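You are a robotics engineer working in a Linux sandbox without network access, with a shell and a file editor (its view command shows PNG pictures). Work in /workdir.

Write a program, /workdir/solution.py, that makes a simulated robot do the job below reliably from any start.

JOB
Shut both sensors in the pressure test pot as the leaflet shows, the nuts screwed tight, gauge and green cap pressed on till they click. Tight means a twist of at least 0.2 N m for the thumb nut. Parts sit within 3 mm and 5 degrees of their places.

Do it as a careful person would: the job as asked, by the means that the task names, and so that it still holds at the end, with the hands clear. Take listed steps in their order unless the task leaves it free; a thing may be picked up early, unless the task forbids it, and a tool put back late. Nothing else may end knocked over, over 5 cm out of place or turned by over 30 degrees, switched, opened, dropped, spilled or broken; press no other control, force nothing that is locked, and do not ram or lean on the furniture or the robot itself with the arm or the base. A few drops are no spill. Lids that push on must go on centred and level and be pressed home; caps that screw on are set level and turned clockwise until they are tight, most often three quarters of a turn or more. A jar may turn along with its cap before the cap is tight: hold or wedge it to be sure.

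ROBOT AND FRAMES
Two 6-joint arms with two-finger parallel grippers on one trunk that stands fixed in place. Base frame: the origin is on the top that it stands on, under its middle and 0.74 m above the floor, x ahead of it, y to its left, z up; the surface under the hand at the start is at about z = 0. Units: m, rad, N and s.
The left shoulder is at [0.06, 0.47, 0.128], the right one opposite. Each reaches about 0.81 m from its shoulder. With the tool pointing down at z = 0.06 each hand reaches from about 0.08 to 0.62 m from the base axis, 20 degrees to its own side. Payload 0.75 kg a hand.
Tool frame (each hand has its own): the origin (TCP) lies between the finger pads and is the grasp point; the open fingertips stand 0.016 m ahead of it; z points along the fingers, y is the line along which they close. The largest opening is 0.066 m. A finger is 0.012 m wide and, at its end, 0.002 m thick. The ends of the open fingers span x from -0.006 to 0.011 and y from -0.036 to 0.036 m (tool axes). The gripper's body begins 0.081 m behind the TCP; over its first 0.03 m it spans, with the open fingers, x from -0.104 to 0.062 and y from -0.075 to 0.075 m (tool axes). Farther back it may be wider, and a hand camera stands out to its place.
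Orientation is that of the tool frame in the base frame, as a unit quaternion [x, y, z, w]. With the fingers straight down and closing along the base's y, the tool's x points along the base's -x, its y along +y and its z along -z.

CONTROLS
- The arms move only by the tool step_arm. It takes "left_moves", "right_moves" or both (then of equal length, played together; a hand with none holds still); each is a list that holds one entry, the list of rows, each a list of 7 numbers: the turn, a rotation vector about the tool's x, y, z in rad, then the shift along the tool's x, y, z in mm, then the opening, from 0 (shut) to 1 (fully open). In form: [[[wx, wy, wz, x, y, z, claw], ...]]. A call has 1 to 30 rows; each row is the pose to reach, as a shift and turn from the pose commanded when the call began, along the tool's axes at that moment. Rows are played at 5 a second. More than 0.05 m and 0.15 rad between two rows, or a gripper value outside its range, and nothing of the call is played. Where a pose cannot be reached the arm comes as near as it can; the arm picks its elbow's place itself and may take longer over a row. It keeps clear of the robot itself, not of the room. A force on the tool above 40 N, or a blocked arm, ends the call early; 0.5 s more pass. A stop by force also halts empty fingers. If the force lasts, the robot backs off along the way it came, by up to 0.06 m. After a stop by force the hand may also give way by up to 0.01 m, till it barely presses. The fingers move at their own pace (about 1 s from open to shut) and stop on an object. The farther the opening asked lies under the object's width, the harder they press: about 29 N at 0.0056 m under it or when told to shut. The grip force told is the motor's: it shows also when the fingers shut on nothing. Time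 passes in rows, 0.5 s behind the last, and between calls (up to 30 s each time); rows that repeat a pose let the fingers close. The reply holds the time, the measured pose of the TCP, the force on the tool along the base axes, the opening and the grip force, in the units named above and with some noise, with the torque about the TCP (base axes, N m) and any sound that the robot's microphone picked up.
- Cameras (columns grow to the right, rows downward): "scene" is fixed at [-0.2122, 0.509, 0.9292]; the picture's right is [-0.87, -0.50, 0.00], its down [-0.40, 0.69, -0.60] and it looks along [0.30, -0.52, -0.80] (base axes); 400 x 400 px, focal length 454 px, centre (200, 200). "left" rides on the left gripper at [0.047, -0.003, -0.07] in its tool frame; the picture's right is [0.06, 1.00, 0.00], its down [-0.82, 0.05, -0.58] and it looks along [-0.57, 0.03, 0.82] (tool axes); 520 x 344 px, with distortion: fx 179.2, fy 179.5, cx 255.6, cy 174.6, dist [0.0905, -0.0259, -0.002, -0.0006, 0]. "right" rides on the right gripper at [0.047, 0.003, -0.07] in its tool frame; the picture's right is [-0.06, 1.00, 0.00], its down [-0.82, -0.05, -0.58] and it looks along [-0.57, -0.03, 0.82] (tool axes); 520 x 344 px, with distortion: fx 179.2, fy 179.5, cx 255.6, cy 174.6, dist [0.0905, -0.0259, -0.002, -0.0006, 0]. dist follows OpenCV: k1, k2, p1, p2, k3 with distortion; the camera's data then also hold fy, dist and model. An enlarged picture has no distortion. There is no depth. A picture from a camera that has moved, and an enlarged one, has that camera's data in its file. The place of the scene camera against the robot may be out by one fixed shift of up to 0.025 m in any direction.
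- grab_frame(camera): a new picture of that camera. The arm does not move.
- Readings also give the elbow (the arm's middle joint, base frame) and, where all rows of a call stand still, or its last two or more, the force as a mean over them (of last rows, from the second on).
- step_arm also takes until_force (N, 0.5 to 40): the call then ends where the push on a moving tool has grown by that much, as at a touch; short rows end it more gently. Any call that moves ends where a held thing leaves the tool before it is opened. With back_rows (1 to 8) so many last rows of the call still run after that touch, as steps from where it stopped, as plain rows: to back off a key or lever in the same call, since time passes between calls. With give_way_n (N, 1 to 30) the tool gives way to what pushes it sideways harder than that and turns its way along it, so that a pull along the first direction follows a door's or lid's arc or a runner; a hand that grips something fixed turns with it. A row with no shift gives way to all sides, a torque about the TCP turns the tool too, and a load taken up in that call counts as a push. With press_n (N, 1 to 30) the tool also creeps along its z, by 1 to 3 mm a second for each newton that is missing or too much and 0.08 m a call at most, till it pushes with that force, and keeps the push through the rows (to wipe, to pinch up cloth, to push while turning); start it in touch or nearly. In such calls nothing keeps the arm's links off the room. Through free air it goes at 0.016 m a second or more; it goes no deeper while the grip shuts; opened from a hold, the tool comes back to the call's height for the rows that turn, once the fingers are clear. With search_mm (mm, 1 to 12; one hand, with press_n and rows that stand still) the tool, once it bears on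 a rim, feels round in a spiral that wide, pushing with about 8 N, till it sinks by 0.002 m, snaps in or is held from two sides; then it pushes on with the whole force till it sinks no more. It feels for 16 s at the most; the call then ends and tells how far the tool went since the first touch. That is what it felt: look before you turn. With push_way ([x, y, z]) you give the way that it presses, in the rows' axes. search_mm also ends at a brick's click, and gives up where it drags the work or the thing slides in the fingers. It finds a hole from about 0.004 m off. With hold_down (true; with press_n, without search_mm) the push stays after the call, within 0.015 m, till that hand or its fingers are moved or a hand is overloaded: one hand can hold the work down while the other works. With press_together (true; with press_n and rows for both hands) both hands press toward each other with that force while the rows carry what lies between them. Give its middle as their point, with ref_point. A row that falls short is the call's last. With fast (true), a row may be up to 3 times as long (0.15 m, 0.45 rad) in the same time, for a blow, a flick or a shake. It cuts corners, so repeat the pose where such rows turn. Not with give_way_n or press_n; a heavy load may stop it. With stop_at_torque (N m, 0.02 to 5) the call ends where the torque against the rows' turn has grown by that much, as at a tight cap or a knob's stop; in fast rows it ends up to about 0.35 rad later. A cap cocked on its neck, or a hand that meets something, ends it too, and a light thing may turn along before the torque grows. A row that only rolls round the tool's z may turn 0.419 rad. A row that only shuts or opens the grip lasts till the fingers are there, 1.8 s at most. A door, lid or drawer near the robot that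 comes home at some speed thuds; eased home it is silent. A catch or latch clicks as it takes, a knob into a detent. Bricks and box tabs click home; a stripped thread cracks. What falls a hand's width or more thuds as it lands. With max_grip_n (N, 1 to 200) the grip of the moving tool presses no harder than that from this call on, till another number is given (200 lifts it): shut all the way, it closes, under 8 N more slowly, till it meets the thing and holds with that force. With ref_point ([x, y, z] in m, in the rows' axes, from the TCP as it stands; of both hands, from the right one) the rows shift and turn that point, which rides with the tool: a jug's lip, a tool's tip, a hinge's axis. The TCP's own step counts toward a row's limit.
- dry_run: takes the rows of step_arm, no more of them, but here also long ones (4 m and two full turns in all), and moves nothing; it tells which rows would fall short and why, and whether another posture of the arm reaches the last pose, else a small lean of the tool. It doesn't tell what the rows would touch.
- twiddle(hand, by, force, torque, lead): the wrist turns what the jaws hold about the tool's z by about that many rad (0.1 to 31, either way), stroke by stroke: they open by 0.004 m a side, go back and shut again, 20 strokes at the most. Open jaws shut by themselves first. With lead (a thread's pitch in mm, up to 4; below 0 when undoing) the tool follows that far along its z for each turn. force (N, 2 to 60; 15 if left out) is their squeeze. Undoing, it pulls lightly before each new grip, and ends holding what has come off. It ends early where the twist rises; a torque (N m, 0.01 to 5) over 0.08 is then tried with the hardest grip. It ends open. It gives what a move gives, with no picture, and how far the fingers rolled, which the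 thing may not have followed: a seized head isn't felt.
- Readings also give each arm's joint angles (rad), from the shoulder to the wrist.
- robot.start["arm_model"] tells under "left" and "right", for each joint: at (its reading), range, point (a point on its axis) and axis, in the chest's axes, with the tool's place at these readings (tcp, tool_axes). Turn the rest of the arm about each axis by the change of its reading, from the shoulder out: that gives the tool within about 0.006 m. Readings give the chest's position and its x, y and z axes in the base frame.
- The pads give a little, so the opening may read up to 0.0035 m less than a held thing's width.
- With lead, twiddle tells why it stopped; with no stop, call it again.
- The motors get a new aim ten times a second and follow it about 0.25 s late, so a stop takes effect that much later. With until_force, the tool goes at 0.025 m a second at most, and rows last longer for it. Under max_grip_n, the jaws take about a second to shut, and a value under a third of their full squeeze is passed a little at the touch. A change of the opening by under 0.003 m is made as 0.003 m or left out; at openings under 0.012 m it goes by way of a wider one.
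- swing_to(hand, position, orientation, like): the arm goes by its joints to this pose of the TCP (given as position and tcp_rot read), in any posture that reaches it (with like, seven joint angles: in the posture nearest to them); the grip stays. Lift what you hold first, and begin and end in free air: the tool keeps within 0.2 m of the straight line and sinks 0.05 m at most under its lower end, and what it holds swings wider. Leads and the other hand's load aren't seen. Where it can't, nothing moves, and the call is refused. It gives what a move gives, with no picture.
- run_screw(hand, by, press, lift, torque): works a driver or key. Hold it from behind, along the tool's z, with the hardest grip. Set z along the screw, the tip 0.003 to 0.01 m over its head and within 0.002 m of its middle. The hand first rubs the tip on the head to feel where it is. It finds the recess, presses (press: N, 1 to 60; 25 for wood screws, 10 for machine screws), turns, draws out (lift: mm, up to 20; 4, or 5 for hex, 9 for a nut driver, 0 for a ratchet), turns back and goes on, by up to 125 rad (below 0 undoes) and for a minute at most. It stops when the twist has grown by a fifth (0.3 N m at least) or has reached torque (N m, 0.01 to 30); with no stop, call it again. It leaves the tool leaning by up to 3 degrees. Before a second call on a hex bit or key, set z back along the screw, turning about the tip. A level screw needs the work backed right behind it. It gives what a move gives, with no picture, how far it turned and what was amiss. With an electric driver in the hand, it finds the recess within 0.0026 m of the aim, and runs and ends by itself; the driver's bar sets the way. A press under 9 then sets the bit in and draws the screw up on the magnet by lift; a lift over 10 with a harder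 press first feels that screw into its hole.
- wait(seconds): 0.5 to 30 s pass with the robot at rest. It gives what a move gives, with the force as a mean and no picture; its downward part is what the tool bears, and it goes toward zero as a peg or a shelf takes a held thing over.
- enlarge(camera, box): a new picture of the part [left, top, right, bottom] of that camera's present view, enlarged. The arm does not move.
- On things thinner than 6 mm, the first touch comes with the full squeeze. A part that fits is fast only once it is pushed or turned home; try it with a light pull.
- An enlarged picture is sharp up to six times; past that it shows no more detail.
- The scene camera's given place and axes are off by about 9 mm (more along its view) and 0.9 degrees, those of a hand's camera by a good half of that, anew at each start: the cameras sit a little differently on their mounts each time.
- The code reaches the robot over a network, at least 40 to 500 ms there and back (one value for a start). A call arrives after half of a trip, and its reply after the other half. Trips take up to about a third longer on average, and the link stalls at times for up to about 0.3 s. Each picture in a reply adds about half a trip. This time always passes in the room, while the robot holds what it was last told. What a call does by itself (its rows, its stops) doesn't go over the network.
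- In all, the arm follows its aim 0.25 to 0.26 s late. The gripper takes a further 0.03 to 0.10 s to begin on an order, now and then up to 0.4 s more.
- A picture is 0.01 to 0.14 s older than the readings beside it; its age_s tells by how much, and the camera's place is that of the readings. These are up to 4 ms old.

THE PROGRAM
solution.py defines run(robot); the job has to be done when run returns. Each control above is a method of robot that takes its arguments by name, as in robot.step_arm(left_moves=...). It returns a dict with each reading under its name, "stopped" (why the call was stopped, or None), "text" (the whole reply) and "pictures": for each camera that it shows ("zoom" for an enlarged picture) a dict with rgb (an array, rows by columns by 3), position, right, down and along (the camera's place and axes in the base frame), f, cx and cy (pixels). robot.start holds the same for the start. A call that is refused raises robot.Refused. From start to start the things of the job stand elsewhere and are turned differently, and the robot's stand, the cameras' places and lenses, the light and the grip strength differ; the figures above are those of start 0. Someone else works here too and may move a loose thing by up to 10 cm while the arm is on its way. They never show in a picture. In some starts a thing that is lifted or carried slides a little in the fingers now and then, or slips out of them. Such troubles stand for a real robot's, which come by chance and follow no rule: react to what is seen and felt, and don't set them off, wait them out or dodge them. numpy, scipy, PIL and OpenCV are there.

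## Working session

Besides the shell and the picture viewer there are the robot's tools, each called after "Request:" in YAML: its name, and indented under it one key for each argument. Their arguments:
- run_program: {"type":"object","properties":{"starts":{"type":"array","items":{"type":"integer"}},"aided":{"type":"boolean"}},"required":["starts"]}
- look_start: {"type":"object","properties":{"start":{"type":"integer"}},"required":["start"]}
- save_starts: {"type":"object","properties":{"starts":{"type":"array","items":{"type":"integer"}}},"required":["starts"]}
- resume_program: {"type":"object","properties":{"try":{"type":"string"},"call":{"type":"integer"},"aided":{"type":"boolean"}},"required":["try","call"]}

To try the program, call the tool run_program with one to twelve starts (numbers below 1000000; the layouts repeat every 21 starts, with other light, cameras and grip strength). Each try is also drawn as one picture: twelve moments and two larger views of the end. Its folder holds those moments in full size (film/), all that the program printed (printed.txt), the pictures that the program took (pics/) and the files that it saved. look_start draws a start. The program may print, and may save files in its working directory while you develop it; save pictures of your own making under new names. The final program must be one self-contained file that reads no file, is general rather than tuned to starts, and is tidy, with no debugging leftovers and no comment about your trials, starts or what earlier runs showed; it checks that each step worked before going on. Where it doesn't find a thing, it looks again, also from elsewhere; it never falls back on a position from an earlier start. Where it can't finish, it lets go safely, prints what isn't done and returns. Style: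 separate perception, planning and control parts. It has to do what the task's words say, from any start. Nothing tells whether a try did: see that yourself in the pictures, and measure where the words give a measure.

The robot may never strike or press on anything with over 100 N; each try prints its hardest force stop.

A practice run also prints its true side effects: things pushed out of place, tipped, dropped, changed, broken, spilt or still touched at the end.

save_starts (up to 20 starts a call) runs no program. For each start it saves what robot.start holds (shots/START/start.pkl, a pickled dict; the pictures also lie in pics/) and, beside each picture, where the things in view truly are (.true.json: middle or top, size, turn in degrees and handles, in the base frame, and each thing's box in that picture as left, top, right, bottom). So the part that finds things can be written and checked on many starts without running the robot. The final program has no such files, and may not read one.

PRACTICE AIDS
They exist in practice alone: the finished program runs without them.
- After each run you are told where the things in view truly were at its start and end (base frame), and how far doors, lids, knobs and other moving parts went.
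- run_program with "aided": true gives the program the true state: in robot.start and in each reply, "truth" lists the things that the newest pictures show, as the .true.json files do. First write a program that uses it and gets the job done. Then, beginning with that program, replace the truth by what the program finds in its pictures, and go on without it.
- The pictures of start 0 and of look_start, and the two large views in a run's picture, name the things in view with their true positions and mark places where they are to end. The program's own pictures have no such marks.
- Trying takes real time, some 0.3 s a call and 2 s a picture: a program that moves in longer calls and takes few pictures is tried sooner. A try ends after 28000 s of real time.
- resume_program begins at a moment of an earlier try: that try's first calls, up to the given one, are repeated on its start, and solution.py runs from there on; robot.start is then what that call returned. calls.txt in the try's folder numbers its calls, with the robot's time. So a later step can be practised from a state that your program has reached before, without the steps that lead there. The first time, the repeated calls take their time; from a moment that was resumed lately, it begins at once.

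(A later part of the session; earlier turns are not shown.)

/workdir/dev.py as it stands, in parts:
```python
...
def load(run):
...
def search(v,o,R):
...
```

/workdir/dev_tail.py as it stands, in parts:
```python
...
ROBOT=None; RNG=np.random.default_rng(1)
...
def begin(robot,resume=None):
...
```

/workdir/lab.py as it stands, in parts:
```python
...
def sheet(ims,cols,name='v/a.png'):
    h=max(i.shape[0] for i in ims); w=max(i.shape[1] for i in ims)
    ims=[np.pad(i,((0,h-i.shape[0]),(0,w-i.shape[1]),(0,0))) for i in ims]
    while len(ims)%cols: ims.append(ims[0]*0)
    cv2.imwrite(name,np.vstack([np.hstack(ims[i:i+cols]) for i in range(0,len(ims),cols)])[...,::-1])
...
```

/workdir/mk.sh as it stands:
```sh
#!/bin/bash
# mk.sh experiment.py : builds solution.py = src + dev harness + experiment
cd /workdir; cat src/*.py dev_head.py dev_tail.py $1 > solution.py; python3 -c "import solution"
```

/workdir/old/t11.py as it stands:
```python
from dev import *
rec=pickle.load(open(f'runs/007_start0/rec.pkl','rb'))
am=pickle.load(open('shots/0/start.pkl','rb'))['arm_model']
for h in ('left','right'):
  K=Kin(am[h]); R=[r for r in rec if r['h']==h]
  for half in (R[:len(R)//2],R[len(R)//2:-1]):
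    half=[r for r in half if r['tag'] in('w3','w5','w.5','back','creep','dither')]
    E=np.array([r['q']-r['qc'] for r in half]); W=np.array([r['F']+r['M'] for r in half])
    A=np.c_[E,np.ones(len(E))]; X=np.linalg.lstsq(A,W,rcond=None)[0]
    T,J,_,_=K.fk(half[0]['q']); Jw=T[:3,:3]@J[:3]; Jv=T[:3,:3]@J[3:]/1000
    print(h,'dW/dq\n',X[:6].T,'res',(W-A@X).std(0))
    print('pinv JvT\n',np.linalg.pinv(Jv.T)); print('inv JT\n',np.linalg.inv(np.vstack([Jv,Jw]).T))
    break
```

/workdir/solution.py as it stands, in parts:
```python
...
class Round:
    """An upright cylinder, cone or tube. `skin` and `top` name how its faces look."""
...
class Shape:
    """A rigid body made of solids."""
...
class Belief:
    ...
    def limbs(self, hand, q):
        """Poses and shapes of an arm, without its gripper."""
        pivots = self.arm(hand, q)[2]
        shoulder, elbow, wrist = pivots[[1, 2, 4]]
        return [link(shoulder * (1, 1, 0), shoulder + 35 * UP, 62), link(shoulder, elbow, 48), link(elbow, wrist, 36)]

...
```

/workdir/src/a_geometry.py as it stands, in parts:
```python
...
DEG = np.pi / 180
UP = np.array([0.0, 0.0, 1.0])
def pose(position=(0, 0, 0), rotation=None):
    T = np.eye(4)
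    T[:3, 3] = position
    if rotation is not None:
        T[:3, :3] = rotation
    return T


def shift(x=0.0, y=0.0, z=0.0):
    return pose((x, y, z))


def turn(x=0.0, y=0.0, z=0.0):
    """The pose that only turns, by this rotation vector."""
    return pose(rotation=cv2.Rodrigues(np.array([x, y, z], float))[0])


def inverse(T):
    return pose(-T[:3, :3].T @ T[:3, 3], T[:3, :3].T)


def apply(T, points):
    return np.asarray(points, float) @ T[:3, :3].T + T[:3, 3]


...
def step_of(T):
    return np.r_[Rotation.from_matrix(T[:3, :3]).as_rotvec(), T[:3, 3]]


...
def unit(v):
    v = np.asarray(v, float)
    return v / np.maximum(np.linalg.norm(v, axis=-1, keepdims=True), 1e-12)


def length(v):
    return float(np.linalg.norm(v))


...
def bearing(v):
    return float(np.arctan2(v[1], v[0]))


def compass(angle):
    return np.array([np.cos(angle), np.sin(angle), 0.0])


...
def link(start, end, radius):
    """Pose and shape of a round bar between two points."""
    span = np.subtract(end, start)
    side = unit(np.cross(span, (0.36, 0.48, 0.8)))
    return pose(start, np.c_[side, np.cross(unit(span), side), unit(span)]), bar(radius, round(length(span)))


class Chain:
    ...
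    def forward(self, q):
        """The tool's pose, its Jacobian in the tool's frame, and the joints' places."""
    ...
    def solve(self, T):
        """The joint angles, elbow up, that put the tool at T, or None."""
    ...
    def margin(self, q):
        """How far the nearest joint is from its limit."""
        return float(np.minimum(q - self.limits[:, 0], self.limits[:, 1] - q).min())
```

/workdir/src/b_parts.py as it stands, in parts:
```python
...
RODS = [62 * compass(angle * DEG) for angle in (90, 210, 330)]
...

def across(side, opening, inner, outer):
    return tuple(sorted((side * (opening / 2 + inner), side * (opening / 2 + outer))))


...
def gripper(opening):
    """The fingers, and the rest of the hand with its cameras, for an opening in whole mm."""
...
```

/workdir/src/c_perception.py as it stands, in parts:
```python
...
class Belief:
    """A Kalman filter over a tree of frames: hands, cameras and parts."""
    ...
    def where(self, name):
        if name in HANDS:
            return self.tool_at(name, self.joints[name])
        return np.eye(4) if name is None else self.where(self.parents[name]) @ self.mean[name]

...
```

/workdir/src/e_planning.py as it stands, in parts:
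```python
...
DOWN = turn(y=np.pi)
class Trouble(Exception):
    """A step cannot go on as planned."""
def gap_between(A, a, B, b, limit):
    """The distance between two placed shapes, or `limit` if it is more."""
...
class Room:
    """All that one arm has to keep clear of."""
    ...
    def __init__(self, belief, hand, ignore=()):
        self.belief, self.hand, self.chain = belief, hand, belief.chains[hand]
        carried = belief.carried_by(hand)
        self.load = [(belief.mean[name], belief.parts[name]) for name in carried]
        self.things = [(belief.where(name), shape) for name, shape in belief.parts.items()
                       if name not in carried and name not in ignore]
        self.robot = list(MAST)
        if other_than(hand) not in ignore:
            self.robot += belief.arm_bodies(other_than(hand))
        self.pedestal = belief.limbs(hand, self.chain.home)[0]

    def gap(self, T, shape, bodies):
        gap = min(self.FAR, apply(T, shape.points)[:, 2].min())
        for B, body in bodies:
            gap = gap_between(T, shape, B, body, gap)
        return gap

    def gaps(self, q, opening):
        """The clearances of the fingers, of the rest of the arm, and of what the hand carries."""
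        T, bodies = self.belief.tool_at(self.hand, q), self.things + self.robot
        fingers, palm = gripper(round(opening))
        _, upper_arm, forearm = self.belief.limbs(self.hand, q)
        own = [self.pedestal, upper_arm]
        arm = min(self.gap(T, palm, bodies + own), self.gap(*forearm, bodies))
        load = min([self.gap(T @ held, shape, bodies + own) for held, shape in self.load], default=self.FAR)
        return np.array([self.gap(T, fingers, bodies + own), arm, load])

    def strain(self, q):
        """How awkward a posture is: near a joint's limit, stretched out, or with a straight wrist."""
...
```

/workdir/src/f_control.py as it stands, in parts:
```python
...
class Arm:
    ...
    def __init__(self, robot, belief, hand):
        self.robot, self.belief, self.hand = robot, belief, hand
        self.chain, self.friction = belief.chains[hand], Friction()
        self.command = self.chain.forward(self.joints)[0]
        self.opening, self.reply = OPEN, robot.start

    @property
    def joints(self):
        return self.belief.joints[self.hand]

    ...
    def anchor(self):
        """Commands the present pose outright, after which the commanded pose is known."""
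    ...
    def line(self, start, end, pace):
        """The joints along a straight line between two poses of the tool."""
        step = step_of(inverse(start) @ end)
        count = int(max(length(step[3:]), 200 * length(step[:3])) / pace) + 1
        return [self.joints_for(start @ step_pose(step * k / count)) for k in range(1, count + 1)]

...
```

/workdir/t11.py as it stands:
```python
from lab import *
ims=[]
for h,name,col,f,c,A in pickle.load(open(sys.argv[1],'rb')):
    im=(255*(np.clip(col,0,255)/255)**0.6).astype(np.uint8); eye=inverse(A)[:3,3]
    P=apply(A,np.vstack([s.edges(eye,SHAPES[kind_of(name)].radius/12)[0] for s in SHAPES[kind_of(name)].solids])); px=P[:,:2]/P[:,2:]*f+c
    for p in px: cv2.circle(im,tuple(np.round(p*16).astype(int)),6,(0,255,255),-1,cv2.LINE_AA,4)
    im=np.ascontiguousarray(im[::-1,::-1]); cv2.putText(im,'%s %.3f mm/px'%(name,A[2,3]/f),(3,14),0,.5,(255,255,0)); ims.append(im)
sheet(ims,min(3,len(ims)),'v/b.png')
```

View /workdir/runs/022_start0/film.png

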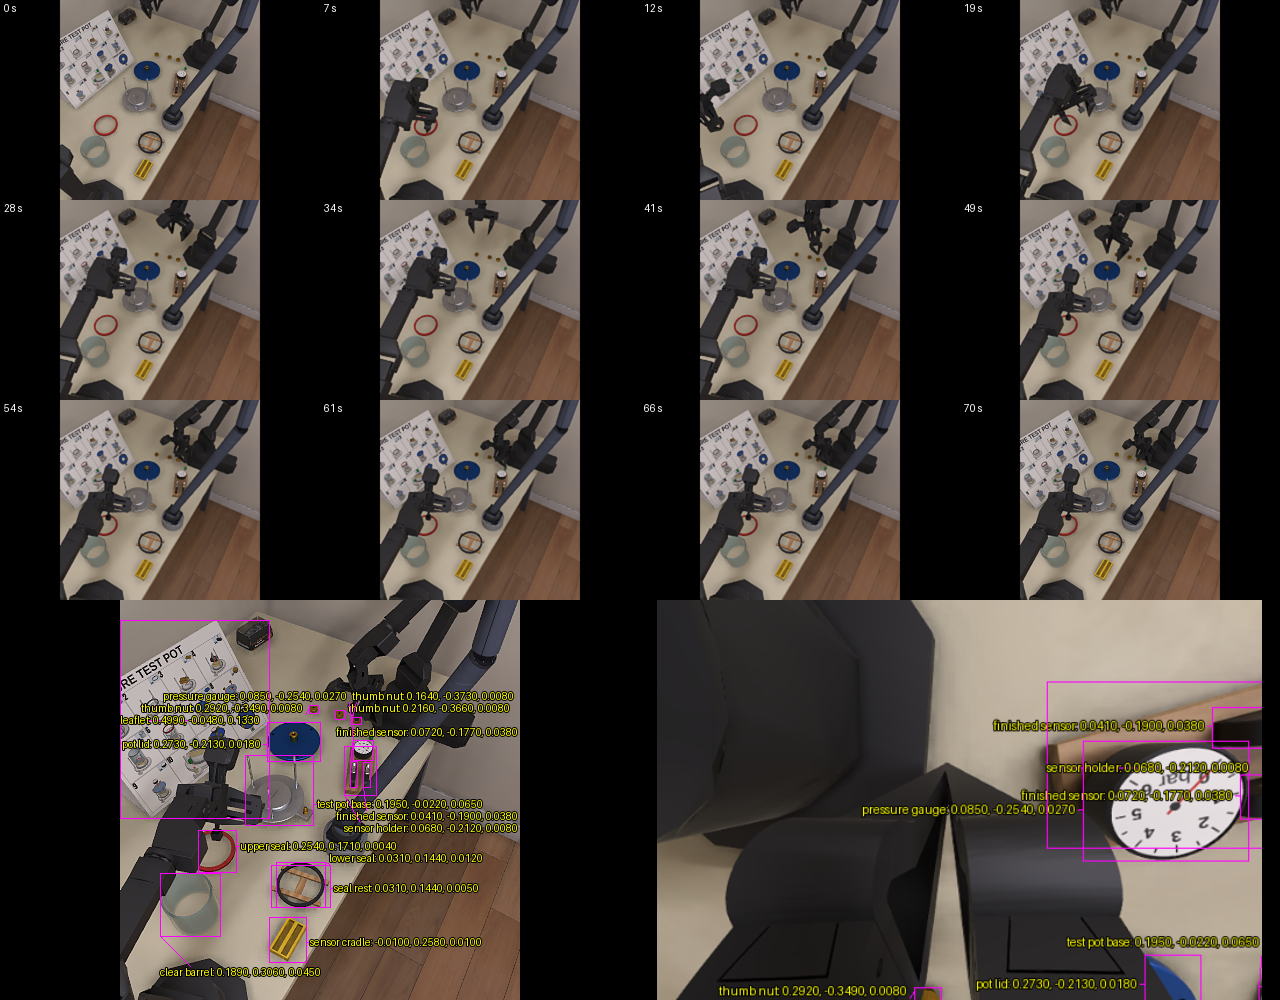

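```bash
cd /workdir; python3 - <<'E'
import pickle
L=pickle.load(open('runs/022_start0/log.pkl','rb'))
r=[r for n,k,kw,r in L if n==28][0]; print({k:(v if k not in('text','truth','pictures') else '..') for k,v in r.items()})
E
cat > x.py <<'E'
def run(robot):
    job=begin(robot); B=job.belief; out=[]
    rng=np.random.default_rng(0)
    arm=job.arms['right']; arm.anchor(); ch=arm.chain
    room=Room(B,'right'); t0=time.time()
    while len(out)<700:
        if len(out)%2:
            a=rng.uniform(-20,130)*DEG; p=ch.shoulder*(1,1,0)+compass(a)*rng.uniform(90,230)+UP*rng.uniform(15,90); lean=rng.choice([0,0,15,-15,30,-30])
        else:
            p=compass(rng.uniform(-170,40)*DEG)*rng.uniform(60,190)+UP*rng.uniform(20,200); lean=rng.choice([0,0,15,-15,30,-30,50,-50])
        T=pose(p)@turn(z=rng.uniform(-np.pi,np.pi))@DOWN@turn(y=lean*DEG)
        q=ch.solve(T)
        if q is None or ch.margin(q)<0.08 or abs(q[4])<0.2: continue
        g=room.gaps(q,66)
        if g[1]<-5 or g[1]>39 : continue
        q0=arm.joints; qs=[q0+(q-q0)*k/6 for k in range(1,7)]
        hi=ch.solve(shift(*(unit(p*(1,1,0)-(ch.shoulder*(1,1,0) if len(out)%2 else 0))*70)[:2],70)@T)
        if hi is None or ch.margin(hi)<0.05: continue
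        poses=[ch.forward(q0+(hi-q0)*k/4)[0] for k in range(1,5)]+[T]
        rows=[step_of(inverse(arm.command)@P).tolist()+[1.0] for P in poses]
        try: r=ROBOT.dry_run(right_moves=[rows])
        except robot.Refused as e: print('refused',e); out.append(None); continue
        if len(out)<8: print(g,{k:v for k,v in r.items() if k not in('truth','pictures')})
        out.append((q,T,g,r['text']))
    print(time.time()-t0)
    pickle.dump(out,open('dry.pkl','wb'))
E
./mk.sh x.py
```

```text
{'stopped': None, 'text': '..', 't': 61.6, 'left_position': [0.1669, 0.1476, 0.219], 'left_tcp_rot': [0.555, 0.758, -0.213, 0.269], 'left_contact_force': [-0.7, 1.2, -0.5], 'left_ft_torque': [-0.03, 0.0, 0.0], 'left_gripper_width': 0.066, 'left_grasp_force': 0.0, 'left_joint angles': [1.218, -0.476, 0.0, 2.215, 0.084, 0.707, -0.091], 'left_elbow': [0.0311, 0.549, 0.4218], 'right_position': [0.1008, -0.3327, 0.0448], 'right_tcp_rot': [-0.058, 0.988, 0.006, -0.145], 'right_contact_force': [-1.1, 0.2, 3.3], 'right_ft_torque': [-0.16, 0.08, 0.04], 'right_gripper_width': 0.0281, 'right_grasp_force': 0.1, 'right_joint angles': [0.955, -0.398, 0.0, 2.662, 0.267, 1.07, 0.684], 'right_elbow': [0.0248, -0.5202, 0.4281], 'right hand out of reach, approached as far as the arm can': "row 1 (row 1: the arm would meet the robot's body; short by 0.007 m and 0.017 rad)", "right joints allow a turn about the tool's z of": [0.349, 0.0], 'chest position': [0.0, 0.0, 0.128], 'chest axes': [[1.0, 0.0, 0.0], [0.0, 1.0, 0.0], [0.0, 0.0, 1.0]], 'truth': '..', 'pictures': '..'}
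```

Request:
run_program:
  starts: [0]
  aided: true

```text
start 0: the program ran to its end; ended at 238 s after 701 calls; force stops 0; side effects: none; picture: runs/023_start0/film.png
truly, at the start (base frame, m): test pot base middle [0.195, -0.022, 0.065], turned -90.0 degrees; lower seal middle [0.031, 0.144, 0.012], turned -80.0 degrees; sensor cradle middle [-0.01, 0.258, 0.01], turned -88.0 degrees; finished sensor middle [0.041, -0.19, 0.038], turned -68.0 degrees; finished sensor middle [0.072, -0.177, 0.038], turned -68.0 degrees; clear barrel middle [0.189, 0.306, 0.045], turned -89.0 degrees; upper seal middle [0.254, 0.171, 0.004], turned -85.0 degrees; pot lid middle [0.273, -0.213, 0.018], turned -80.0 degrees; thumb nut middle [0.216, -0.366, 0.008], turned -96.0 degrees; thumb nut middle [0.164, -0.373, 0.008], turned -81.0 degrees; thumb nut middle [0.292, -0.349, 0.008], turned -85.0 degrees; pressure gauge middle [0.085, -0.254, 0.027], turned -68.0 degrees; safety goggles middle [0.6, 0.54, 0.037], turned -76.0 degrees; sensor holder middle [0.068, -0.212, 0.008], turned -68.0 degrees; leaflet middle [0.499, -0.048, 0.133], turned -98.0 degrees
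truly, at the end (base frame, m): test pot base middle [0.195, -0.022, 0.065], turned -90.0 degrees; lower seal middle [0.031, 0.144, 0.012], turned -80.0 degrees; sensor cradle middle [-0.01, 0.258, 0.01], turned -88.0 degrees; finished sensor middle [0.041, -0.19, 0.038], turned -68.0 degrees; finished sensor middle [0.072, -0.177, 0.038], turned -68.0 degrees; clear barrel middle [0.189, 0.306, 0.045], turned -89.0 degrees; upper seal middle [0.254, 0.171, 0.004], turned -85.0 degrees; pot lid middle [0.273, -0.213, 0.018], turned -80.0 degrees; thumb nut middle [0.216, -0.366, 0.008], turned -96.0 degrees; thumb nut middle [0.164, -0.373, 0.008], turned -81.0 degrees; thumb nut middle [0.292, -0.349, 0.008], turned -85.0 degrees; pressure gauge middle [0.085, -0.254, 0.027], turned -68.0 degrees; safety goggles middle [0.6, 0.54, 0.037], turned -76.0 degrees; sensor holder middle [0.068, -0.212, 0.008], turned -68.0 degrees; leaflet middle [0.499, -0.048, 0.133], turned -98.0 degrees
[ 9.14  6.23 40.  ] {'stopped': None, 'text': 'every row is in reach', 'every row is in reach': ''}
[40.   35.75 40.  ] {'stopped': None, 'text': 'every row is in reach', 'every row is in reach': ''}
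[40.   37.55 40.  ] {'stopped': None, 'text': 'every row is in reach', 'every row is in reach': ''}
[40.  -3.9 40. ] {'stopped': None, 'text': "right hand would fall short: row 5 (row 5: the arm would meet the robot's body; short by 0.008 m and 0.0 rad; no clear posture reaches the last pose from here)", 'right hand would fall short': "row 5 (row 5: the arm would meet the robot's body; short by 0.008 m and 0.0 rad; no clear posture reaches the last pose from here)"}
[40.   17.64 40.  ] {'stopped': None, 'text': 'right hand would fall short: row 4, 5 (row 4: joint 6 at its end (1 is at the shoulder); short by 0.022 m and 1.012 rad; another posture of the arm reaches the last pose)', 'right hand would fall short': 'row 4, 5 (row 4: joint 6 at its end (1 is at the shoulder); short by 0.022 m and 1.012 rad; another posture of the arm reaches the last pose)'}
[12.09 10.11 40.  ] {'stopped': None, 'text': "right hand would fall short: row 5 (row 5: the arm would meet the robot's body; short by 0.059 m and 0.0 rad; no clear posture reaches the last pose from here)", 'right hand would fall short': "row 5 (row 5: the arm would meet the robot's body; short by 0.059 m and 0.0 rad; no clear posture reaches the last pose from here)"}
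[40.   28.03 40.  ] {'stopped': None, 'text': "right hand would fall short: row 3, 4, 5 (row 3: the arm would meet the robot's body; short by 0.086 m and 0.454 rad; another posture of the arm reaches the last pose)", 'right hand would fall short': "row 3, 4, 5 (row 3: the arm would meet the robot's body; short by 0.086 m and 0.454 rad; another posture of the arm reaches the last pose)"}
[ 8.24  0.52 40.  ] {'stopped': None, 'text': "right hand would fall short: row 5 (row 5: the arm would meet the robot's body; short by 0.03 m and 0.0 rad; no clear posture reaches the last pose from here)", 'right hand would fall short': "row 5 (row 5: the arm would meet the robot's body; short by 0.03 m and 0.0 rad; no clear posture reaches the last pose from here)"}
166.27654433250427
```

```bash
cd /workdir; cat > t13.py <<'E'
from lab import *
import re
D=[d for d in pickle.load(open('runs/023_start0/dry.pkl','rb')) if d]
S=[]
for q,T,g,t in D:
    if 'every row' in t: S.append((q,T,g,0))
    elif "short: row 5 (row 5: the arm would meet" in t: S.append((q,T,g,float(re.search(r'short by ([\d.]+) m',t).group(1))*1000+0.1))
print(len(D),len(S))
for tag,sel in (('ped',lambda T:length(T[:2,3]-(60,-470))<240),('mast',lambda T:length(T[:2,3]-(60,-470))>=240)):
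    s=[x for x in S if sel(x[1])]
    print(tag,len(s))
    for lo in range(-5,40,5):
        b=[x[3] for x in s if lo<=min(x[2][:2])<lo+5]
        print('  gap',lo,len(b),'fail',sum(v>0 for v in b),sorted(np.round([v for v in b if v>0]).astype(int).tolist()))
E
python3 t13.py
```

```text
700 517
ped 300
  gap -5 30 fail 25 [8, 11, 18, 23, 23, 25, 26, 29, 31, 32, 32, 33, 34, 34, 37, 42, 50, 53, 54, 54, 57, 60, 60, 62, 65]
  gap 0 55 fail 45 [5, 9, 9, 11, 11, 18, 18, 20, 20, 20, 20, 20, 21, 21, 21, 23, 23, 23, 23, 25, 26, 27, 28, 29, 30, 30, 31, 33, 33, 35, 36, 37, 37, 39, 39, 41, 42, 43, 46, 47, 47, 50, 65, 73, 76]
  gap 5 41 fail 38 [6, 9, 12, 14, 15, 15, 16, 18, 20, 20, 21, 22, 22, 22, 22, 23, 23, 23, 25, 26, 26, 26, 30, 31, 31, 34, 36, 37, 37, 38, 38, 38, 44, 44, 49, 53, 61, 69]
  gap 10 48 fail 39 [5, 5, 5, 6, 8, 9, 9, 11, 11, 11, 12, 15, 17, 18, 19, 19, 20, 22, 24, 24, 26, 28, 29, 30, 31, 31, 33, 33, 34, 34, 36, 36, 39, 40, 40, 44, 44, 51, 59]
  gap 15 35 fail 25 [3, 3, 5, 6, 8, 9, 9, 11, 12, 12, 12, 14, 15, 16, 18, 19, 25, 25, 26, 27, 34, 37, 38, 41, 45]
  gap 20 23 fail 15 [3, 3, 3, 5, 11, 12, 14, 17, 17, 18, 20, 20, 25, 32, 48]
  gap 25 40 fail 13 [8, 8, 9, 12, 14, 16, 16, 16, 17, 20, 24, 26, 33]
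  gap 30 15 fail 4 [5, 9, 12, 14]
  gap 35 13 fail 2 [3, 17]
mast 217
  gap -5 24 fail 4 [3, 5, 6, 13]
  gap 0 25 fail 0 []
  gap 5 23 fail 0 []
  gap 10 30 fail 0 []
  gap 15 34 fail 0 []
  gap 20 24 fail 0 []
  gap 25 12 fail 0 []
  gap 30 21 fail 0 []
  gap 35 16 fail 0 []
```

```bash
cd /workdir; cat >> t13.py <<'E'
st=pickle.load(open('shots/0/start.pkl','rb')); B=Belief(st); ch=B.chains['right']
s=[x for x in S if length(x[1][:2,3]-(60,-470))<240]
y=np.array([x[3]>0 for x in s]); fing,palm=gripper(66)
from scipy.optimize import differential_evolution
data=[]
for q,T,g,f in s:
    piv=ch.forward(q)[2]
    W=inverse(pose(ch.shoulder*(1,1,0))@turn(z=bearing(piv[4]-ch.shoulder)))
    A=inverse(link(piv[1],piv[2],48)[0])
    P=apply(T,np.vstack([fing.points,palm.points]))
    data.append((apply(W,P),apply(A,P),P-ch.shoulder*(1,1,0)))
PW=np.array([d[0] for d in data]); PA=np.array([d[1] for d in data]); P0=np.array([d[2] for d in data])
def cyl(P,r,h): 
    a=np.hypot(P[...,0],P[...,1])-r; b=P[...,2]-h
    return (np.hypot(np.maximum(a,0),np.maximum(b,0))+np.minimum(np.maximum(a,b),0)).min(1)
def model(p):
    return np.minimum.reduce([cyl(P0,p[0],p[1]),cyl(P0,p[2],p[3]),cyl(PA,p[4],330)])
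def loss(p):
    g=model(p); return np.mean(np.log1p(np.exp(np.where(y,g,-g)/4)))
r=differential_evolution(loss,[(60,140),(20,120),(40,130),(100,260),(20,90)],maxiter=25,popsize=8,seed=0,tol=1e-3)
print(r.x,r.fun); g=model(r.x)
print('fail with g>0',np.sort(g[y&(g>0)]),'ok with g<0',np.sort(g[~y&(g<0)]))
for i in np.nonzero(y&(g>6))[0]: print(g[i],s[i][3],s[i][1][:3,3]-(60,-470,0),s[i][0])
E
time python3 t13.py | tail -20
```

```text
  gap 0 55 fail 45 [5, 9, 9, 11, 11, 18, 18, 20, 20, 20, 20, 20, 21, 21, 21, 23, 23, 23, 23, 25, 26, 27, 28, 29, 30, 30, 31, 33, 33, 35, 36, 37, 37, 39, 39, 41, 42, 43, 46, 47, 47, 50, 65, 73, 76]
  gap 5 41 fail 38 [6, 9, 12, 14, 15, 15, 16, 18, 20, 20, 21, 22, 22, 22, 22, 23, 23, 23, 25, 26, 26, 26, 30, 31, 31, 34, 36, 37, 37, 38, 38, 38, 44, 44, 49, 53, 61, 69]
  gap 10 48 fail 39 [5, 5, 5, 6, 8, 9, 9, 11, 11, 11, 12, 15, 17, 18, 19, 19, 20, 22, 24, 24, 26, 28, 29, 30, 31, 31, 33, 33, 34, 34, 36, 36, 39, 40, 40, 44, 44, 51, 59]
  gap 15 35 fail 25 [3, 3, 5, 6, 8, 9, 9, 11, 12, 12, 12, 14, 15, 16, 18, 19, 25, 25, 26, 27, 34, 37, 38, 41, 45]
  gap 20 23 fail 15 [3, 3, 3, 5, 11, 12, 14, 17, 17, 18, 20, 20, 25, 32, 48]
  gap 25 40 fail 13 [8, 8, 9, 12, 14, 16, 16, 16, 17, 20, 24, 26, 33]
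  gap 30 15 fail 4 [5, 9, 12, 14]
  gap 35 13 fail 2 [3, 17]
mast 217
  gap -5 24 fail 4 [3, 5, 6, 13]
  gap 0 25 fail 0 []
  gap 5 23 fail 0 []
  gap 10 30 fail 0 []
  gap 15 34 fail 0 []
  gap 20 24 fail 0 []
  gap 25 12 fail 0 []
  gap 30 21 fail 0 []
  gap 35 16 fail 0 []
[110.74  85.17  40.32 146.02  25.81] 0.17259916380432144
fail with g>0 [0.27 0.55 1.37 1.55 1.57 1.77 1.92 2.57] ok with g<0 [-5.46 -4.98 -4.95 -4.68 -3.86 -3.66 -3.52 -3.43 -3.16 -2.94 -1.98 -1.35 -0.49 -0.42 -0.02]
real	0m14.560s
user	0m11.567s
sys	0m3.389s
```

```bash
cd /workdir; python3 - <<'E'
s=open('t13.py').read()
i=s.index('def model(p):')
s=s[:i]+'''
def box(P,x0,x1,y1,h):
    d=np.stack([np.maximum(P[...,0]-x1,-x0-P[...,0]),np.abs(P[...,1])-y1,P[...,2]-h],-1)
    return (np.linalg.norm(np.maximum(d,0),axis=-1)+np.minimum(d.max(-1),0)).min(1)
def model(p):
    return np.minimum.reduce([box(P0,p[0],p[1],p[2],p[3])-p[4],cyl(P0,p[5],p[6]),cyl(PA,p[7],330)])
def loss(p):
    g=model(p); return np.mean(np.log1p(np.exp(np.where(y,g,-g)/2)))
r=differential_evolution(loss,[(30,140),(30,140),(30,140),(0,100),(0,60),(30,120),(60,200),(15,60)],maxiter=40,popsize=8,seed=0,tol=1e-3)
print(r.x,r.fun); g=model(r.x)
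print('fail with g>0',np.sort(g[y&(g>0)]),'ok with g<0',np.sort(g[~y&(g<0)]))
q=np.array([0.955,-0.398,2.662,0.267,1.07,0.684]); T=ch.forward(q)[0]
for op in (28,66):
    P=apply(T,np.vstack([gripper(op)[0].points,gripper(op)[1].points]))-ch.shoulder*(1,1,0); p=r.x
    print(op,box(P[None],p[0],p[1],p[2],p[3])-p[4],cyl(P[None],p[5],p[6]),cyl(P[None],110.7,85.2))
'''
open('t13.py','w').write(s)
E
time python3 t13.py | tail -5
```

```text
  gap 35 16 fail 0 []
[ 69.83  72.91  51.26  55.21  35.53 106.69  88.91  38.82] 0.1291159097495204
fail with g>0 [0.24 0.56 0.71 1.94 2.95 3.5  4.33] ok with g<0 [-7.57 -2.58 -2.09 -1.85 -1.79 -1.3  -0.99 -0.55 -0.48 -0.43 -0.07]
28 [13.9] [-3.2] [-4.08]
66 [-2.24] [-15.82] [-17.61]
real	1m0.016s
user	0m52.709s
sys	0m8.500s
```

```bash
cd /workdir; python3 - <<'E'
import re
s=open('src/e_planning.py').read()
s=s.replace("""        own = [self.pedestal, upper_arm]
        arm = min(self.gap(T, palm, bodies + own), self.gap(*forearm, bodies))
        load = min([self.gap(T @ held, shape, bodies + own) for held, shape in self.load], default=self.FAR)
        return np.array([self.gap(T, fingers, bodies + own), arm, load])
""","""        own = [self.pedestal, upper_arm]
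        tips, body = (min(self.gap(T, shape, bodies + own), gap_between(self.chain.forward(q)[0], shape, *self.no_go, self.FAR))
                      for shape in (fingers, palm))
        load = min([self.gap(T @ held, shape, bodies + own) for held, shape in self.load], default=self.FAR)
        return np.array([tips, min(body, self.gap(*forearm, bodies)), load])
""")
s=s.replace("""        self.pedestal = belief.limbs(hand, self.chain.home)[0]
""","""        self.pedestal = belief.limbs(hand, self.chain.home)[0]
        self.no_go = pose(self.chain.shoulder * (1, 1, 0)), ARM_FOOT
""")
open('src/e_planning.py','w').write(s)
s=open('src/b_parts.py').read()
s=s.replace("""

def across(""","""ARM_FOOT = Shape(Round('robot', 113, 0, 91))


def across(""",1)
open('src/b_parts.py','w').write(s)
s=open('src/f_control.py').read()
s=s.replace("""                self.command = self.chain.forward(self.joints)[0]
                return False
""","""                self.command = self.chain.forward(self.joints)[0]
                return False
            if 'out of reach' in self.reply['text']:
                self.anchor()
                raise Trouble('the %s hand cannot reach' % self.hand)
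""")
open('src/f_control.py','w').write(s)
E
sed -n 1,200p runs/022_start0/solution.py >/dev/null; python3 - <<'E'
s=open('/workdir/runs/022_start0/solution.py').read()
open('/workdir/x.py','w').write(s[s.rindex('def run(robot):'):])
E
./mk.sh x.py
```

```text
(no output)
```

Request:
resume_program:
  try: "021_start0"
  call: 20
  aided: true

```text
start 0: the program ran to its end; ended at 381 s after 147 calls; force stops 0; side effects: none; picture: runs/024_start0/film.png
truly, at the start (base frame, m): test pot base middle [0.195, -0.022, 0.065], turned -90.0 degrees; lower seal middle [0.031, 0.144, 0.012], turned -80.0 degrees; sensor cradle middle [-0.01, 0.258, 0.01], turned -88.0 degrees; finished sensor middle [0.041, -0.19, 0.038], turned -68.0 degrees; finished sensor middle [0.072, -0.177, 0.038], turned -68.0 degrees; clear barrel middle [0.189, 0.306, 0.045], turned -89.0 degrees; upper seal middle [0.254, 0.171, 0.004], turned -85.0 degrees; pot lid middle [0.273, -0.213, 0.018], turned -80.0 degrees; thumb nut middle [0.216, -0.366, 0.008], turned -96.0 degrees; thumb nut middle [0.164, -0.373, 0.008], turned -81.0 degrees; thumb nut middle [0.292, -0.349, 0.008], turned -85.0 degrees; pressure gauge middle [0.085, -0.254, 0.027], turned -68.0 degrees; safety goggles middle [0.6, 0.54, 0.037], turned -76.0 degrees; sensor holder middle [0.068, -0.212, 0.008], turned -68.0 degrees; leaflet middle [0.499, -0.048, 0.133], turned -98.0 degrees
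truly, at the end (base frame, m): test pot base middle [0.195, -0.022, 0.065], turned -90.0 degrees; lower seal middle [0.031, 0.144, 0.012], turned -80.0 degrees; sensor cradle middle [-0.01, 0.258, 0.01], turned -88.0 degrees; finished sensor middle [0.041, -0.19, 0.038], turned -68.0 degrees; finished sensor middle [0.073, -0.178, 0.038], turned -68.0 degrees; clear barrel middle [0.189, 0.306, 0.045], turned -89.0 degrees; upper seal middle [0.256, 0.17, 0.004], turned -94.0 degrees; pot lid middle [0.273, -0.214, 0.018], turned -80.0 degrees; thumb nut middle [0.216, -0.366, 0.008], turned -96.0 degrees; thumb nut middle [0.164, -0.373, 0.008], turned -81.0 degrees; thumb nut middle [0.292, -0.349, 0.008], turned -85.0 degrees; pressure gauge middle [0.086, -0.254, 0.027], turned -61.0 degrees; seal rest middle [0.031, 0.144, 0.005], turned -80.0 degrees; leaflet middle [0.499, -0.048, 0.133], turned -98.0 degrees; sensor holder middle [0.068, -0.211, 0.008], turned -68.0 degrees
look right gauge:237/1.00/16
[54] look right gauge:253/0.91/2
[59] look right gauge:274/0.87/1
[59] held: width 48.6 vs plan [-0.13  0.25 -1.5  -0.99 -0.33  0.82] sd [0.12 0.12 4.3  0.16 0.11 0.31]
[62] look right gauge:273/0.84/1
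[65] look right gauge:273/0.85/0
[68] look right gauge:257/0.70/0
[77] look right gauge:245/0.94/5
[77] pick sensor 2 right at [  70.98 -176.61   70.64] lean 0 q [ 1.52 -0.07  2.2   0.05  1.01 -0.43]
[80] look right sensor 2:130/0.51/4 !sensor 1:127/0.44/4
[83] look right sensor 2:186/0.61/3
[88] look right sensor 2:159/0.68/7 !sensor 1:104/0.40/3
[88] held: width 6.8 vs plan [ 0.49 -0.92 -0.2  -1.26 -0.06  0.02] sd [0.13 0.27 0.15 0.14 0.13 0.51]
[90] look right sensor 2:151/0.78/0
[93] look right sensor 2:151/0.73/0
[96] look right sensor 2:120/0.55/1
[105] look right sensor 2:179/0.61/4 !sensor 1:117/0.44/2
[105] pick lid right at [ 274.   -218.4    33.42] lean 0 q [0.85 0.11 2.12 0.05 0.91 2.26]
[108] look right lid:174/0.99/8
[111] look right lid:206/0.99/2
[117] look right lid:204/0.84/0
[117] held: width 21.6 vs plan [ 0.05 -0.24 -0.06 -0.91 -0.06 -0.29] sd [0.1  0.11 0.13 0.11 0.1  0.21]
[120] look right lid:204/0.79/1
[123] look right lid:204/0.69/0
[126] look right lid:205/0.80/0
[139] look right lid:183/0.99/2
[141] pick upper seal left at [226.7  129.7   17.53] lean 0 q [1.1  0.26 1.95 0.05 0.92 0.39]
[143] look left upper seal:222/0.97/9
[146] look left upper seal:215/0.90/2
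[151] look left upper seal:166/0.86/4
[151] held: width 8.1 vs plan [ 0.24  0.04  2.79  0.57  1.01 -0.2 ] sd [0.12 0.15 2.41 0.12 0.12 0.21]
[154] look left upper seal:169/0.85/1
[157] look left upper seal:162/0.87/0
[160] look left upper seal:164/0.84/1
[167] look left upper seal:216/0.94/2
  base [ 1.4 -1.2 -0.2]  lower seal [ 1.2 -0.4  0.3]  cradle [0.6 0.4 0.2]  sensor 1 [ 0.7 -2.2  0.1]  sensor 2 [-0.2 -2.8 -0.4]  barrel [ 2.3 -0.7  0.6]  upper seal [ 0.3 -1.  -0.5]  lid [ 0.7 -1.1 -0.3]  nut 1 [ 0.3 -2.2  0.1]  nut 2 [ 0.5 -2.  -0. ]  nut 3 [ 0.4 -2.6 -0.1]  gauge [ 0.6 -1.5  0.3]  holder [ 0.2 -1.   0.3]  leaflet [-2.5  0.1  0. ]  cap [-0.  -1.8 -0.3]
   left [ 0.77  1.05 -0.73 -2.42 -0.05  1.22  0.    0.    0.22 -0.22 -0.45  0.  ] cam [ 0.18  0.1   0.24 -6.15 -1.52  1.77] fr [ 0.52 -1.28  0.72 -2.03 -2.89  3.53] [1.04 0.97 0.95 0.68 1.1  0.63]
   right [ 0.88  0.62  0.   -2.7  -0.53  0.02  0.   -0.2   0.1  -0.17 -0.45 -0.  ] cam [ 0.17 -0.02 -0.5   3.7   1.2  -4.99] fr [ 0.78  3.22 -0.01 -1.13 -0.15  4.02] [0.58 1.09 1.26 0.65 1.32 0.51]
```

```bash
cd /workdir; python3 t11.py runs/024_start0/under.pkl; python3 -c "
import cv2; print(cv2.imread('/workdir/v/b.png').shape)"
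```

```text
(1735, 1560, 3)
```

View /workdir/v/b.png

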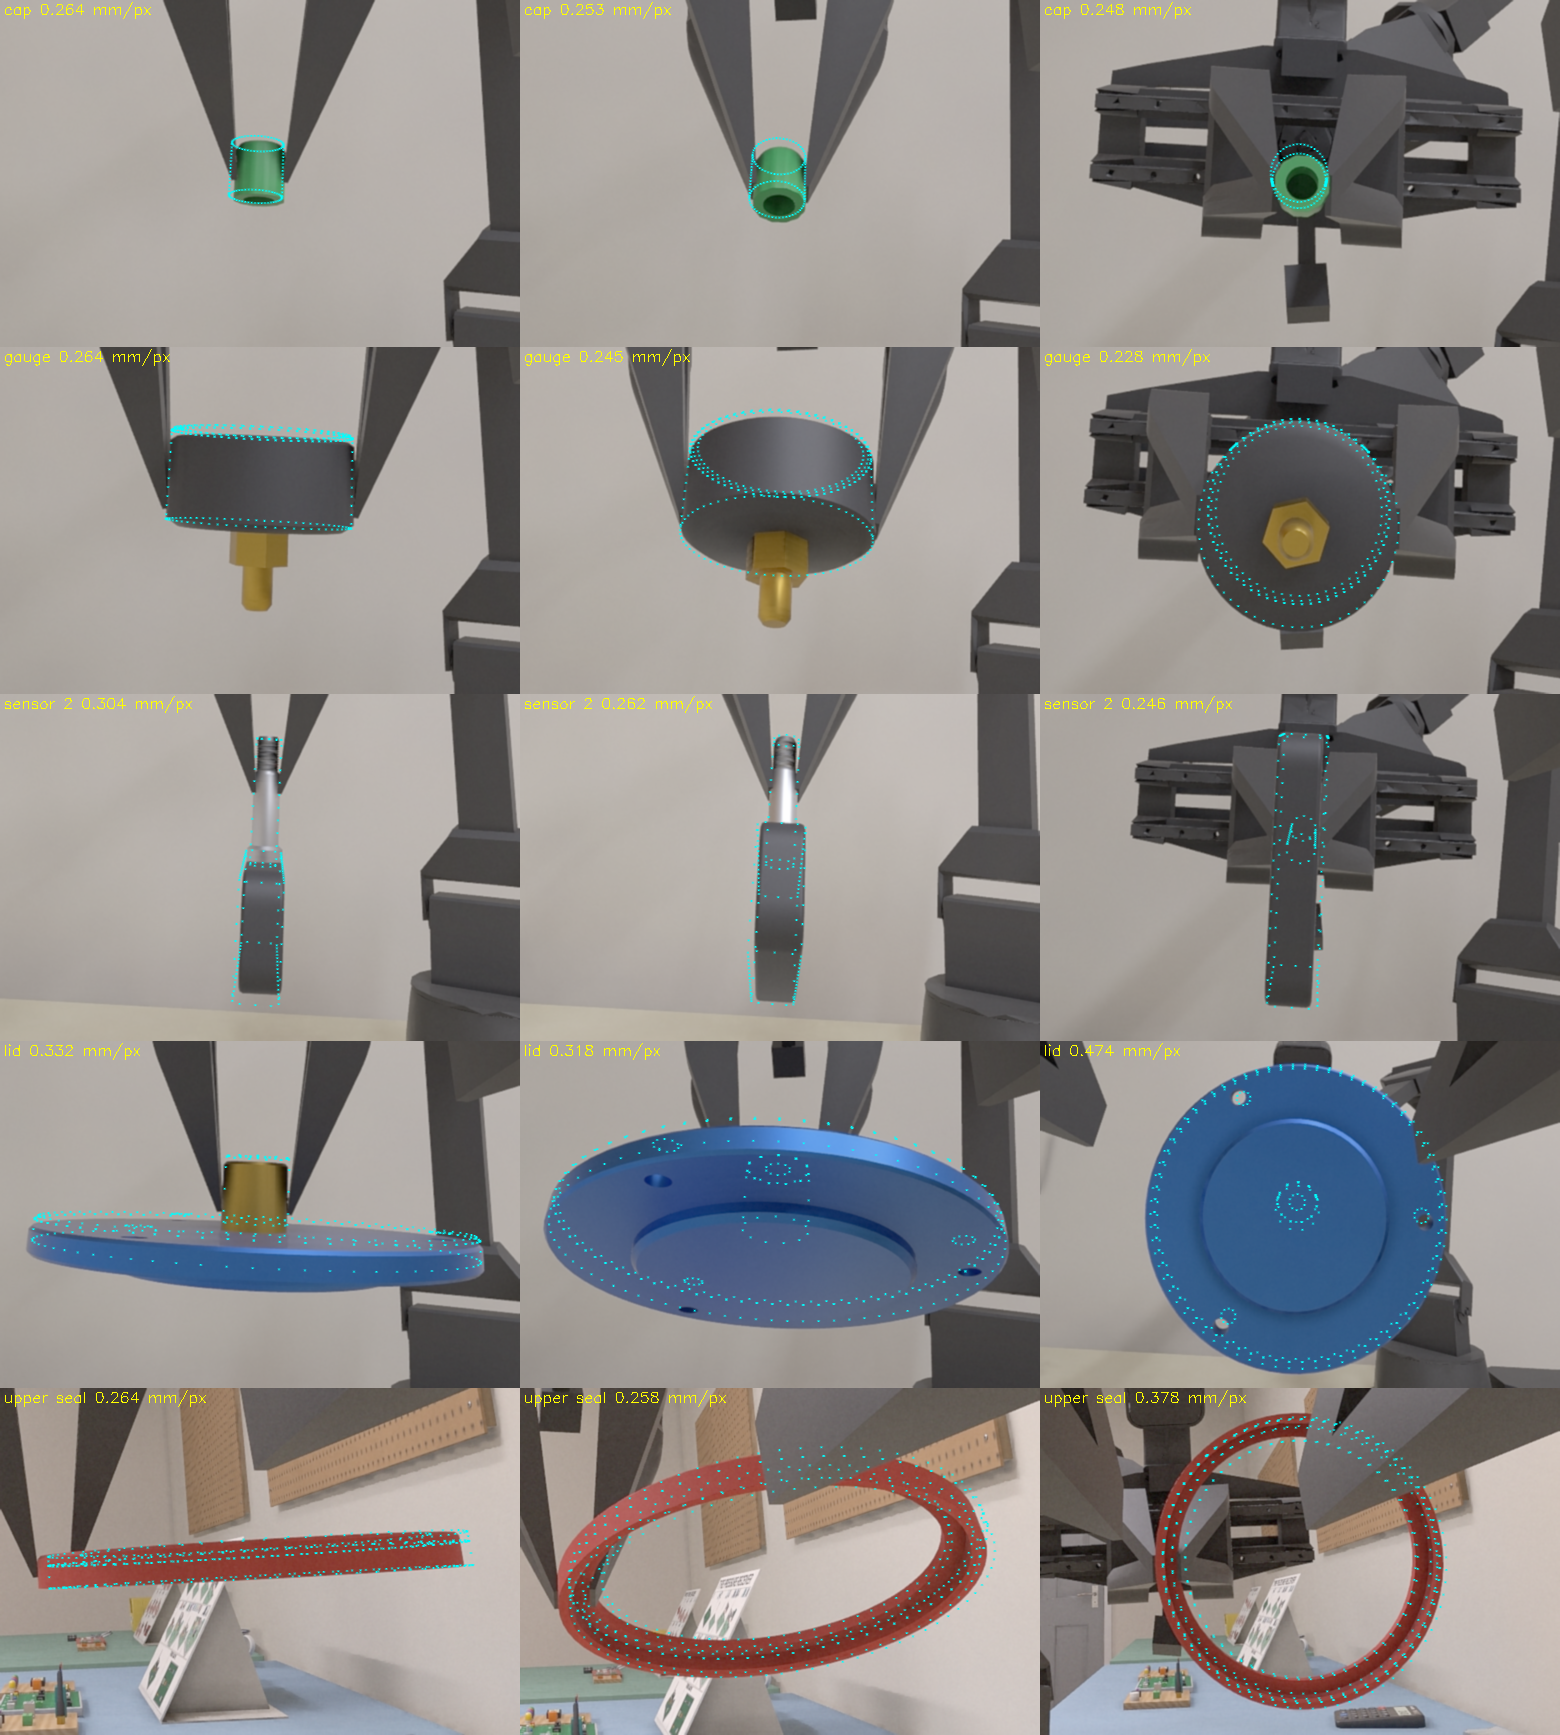

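```bash
cd /workdir; cat > t14.py <<'E'
from lab import *
U=pickle.load(open('runs/024_start0/under.pkl','rb')); ims=[]
def crop(i,point,half):
    h,name,col,f,c,A=U[i]; P=apply(A,point); px=P[:2]/P[2]*f+c; s=P[2]/f  # mm/px
    k=500/(2*half/s); M=np.array([[-k,0,250+k*px[0]],[0,-k,250+k*px[1]]])
    im=cv2.warpAffine((255*(np.clip(col,0,255)/255)**0.6).astype(np.uint8),M,(500,500),flags=cv2.INTER_CUBIC)
    for m in range(-int(half),int(half)+1):
        x=int(250+m*250/half); L=14 if m%5==0 else 6
        cv2.line(im,(x,0),(x,L),(0,255,255)); cv2.line(im,(0,x),(L,x),(0,255,255))
    cv2.putText(im,'%s half %d (%.1f px/mm)'%(name,half,250/half),(20,490),0,.5,(255,255,0)); ims.append(im)
crop(0,(0,0,7),12.5); crop(2,(0,0,0),12.5); crop(3,(0,0,10),25); crop(6,(0,0,50),25); crop(11,RODS[0]+UP*6,12.5); crop(11,RODS[1]+UP*6,12.5); crop(11,RODS[2]+UP*6,12.5)
A=U[13][5]; pts=[50*compass(a) for a in np.arange(0,6.28,.1)]; far=max(pts,key=lambda p:apply(A,p)[2]); crop(13,far+UP*3,12.5); crop(14,far+UP*3,12.5)
sheet(ims,3)
E
python3 t14.py
```

```text
(no output)
```

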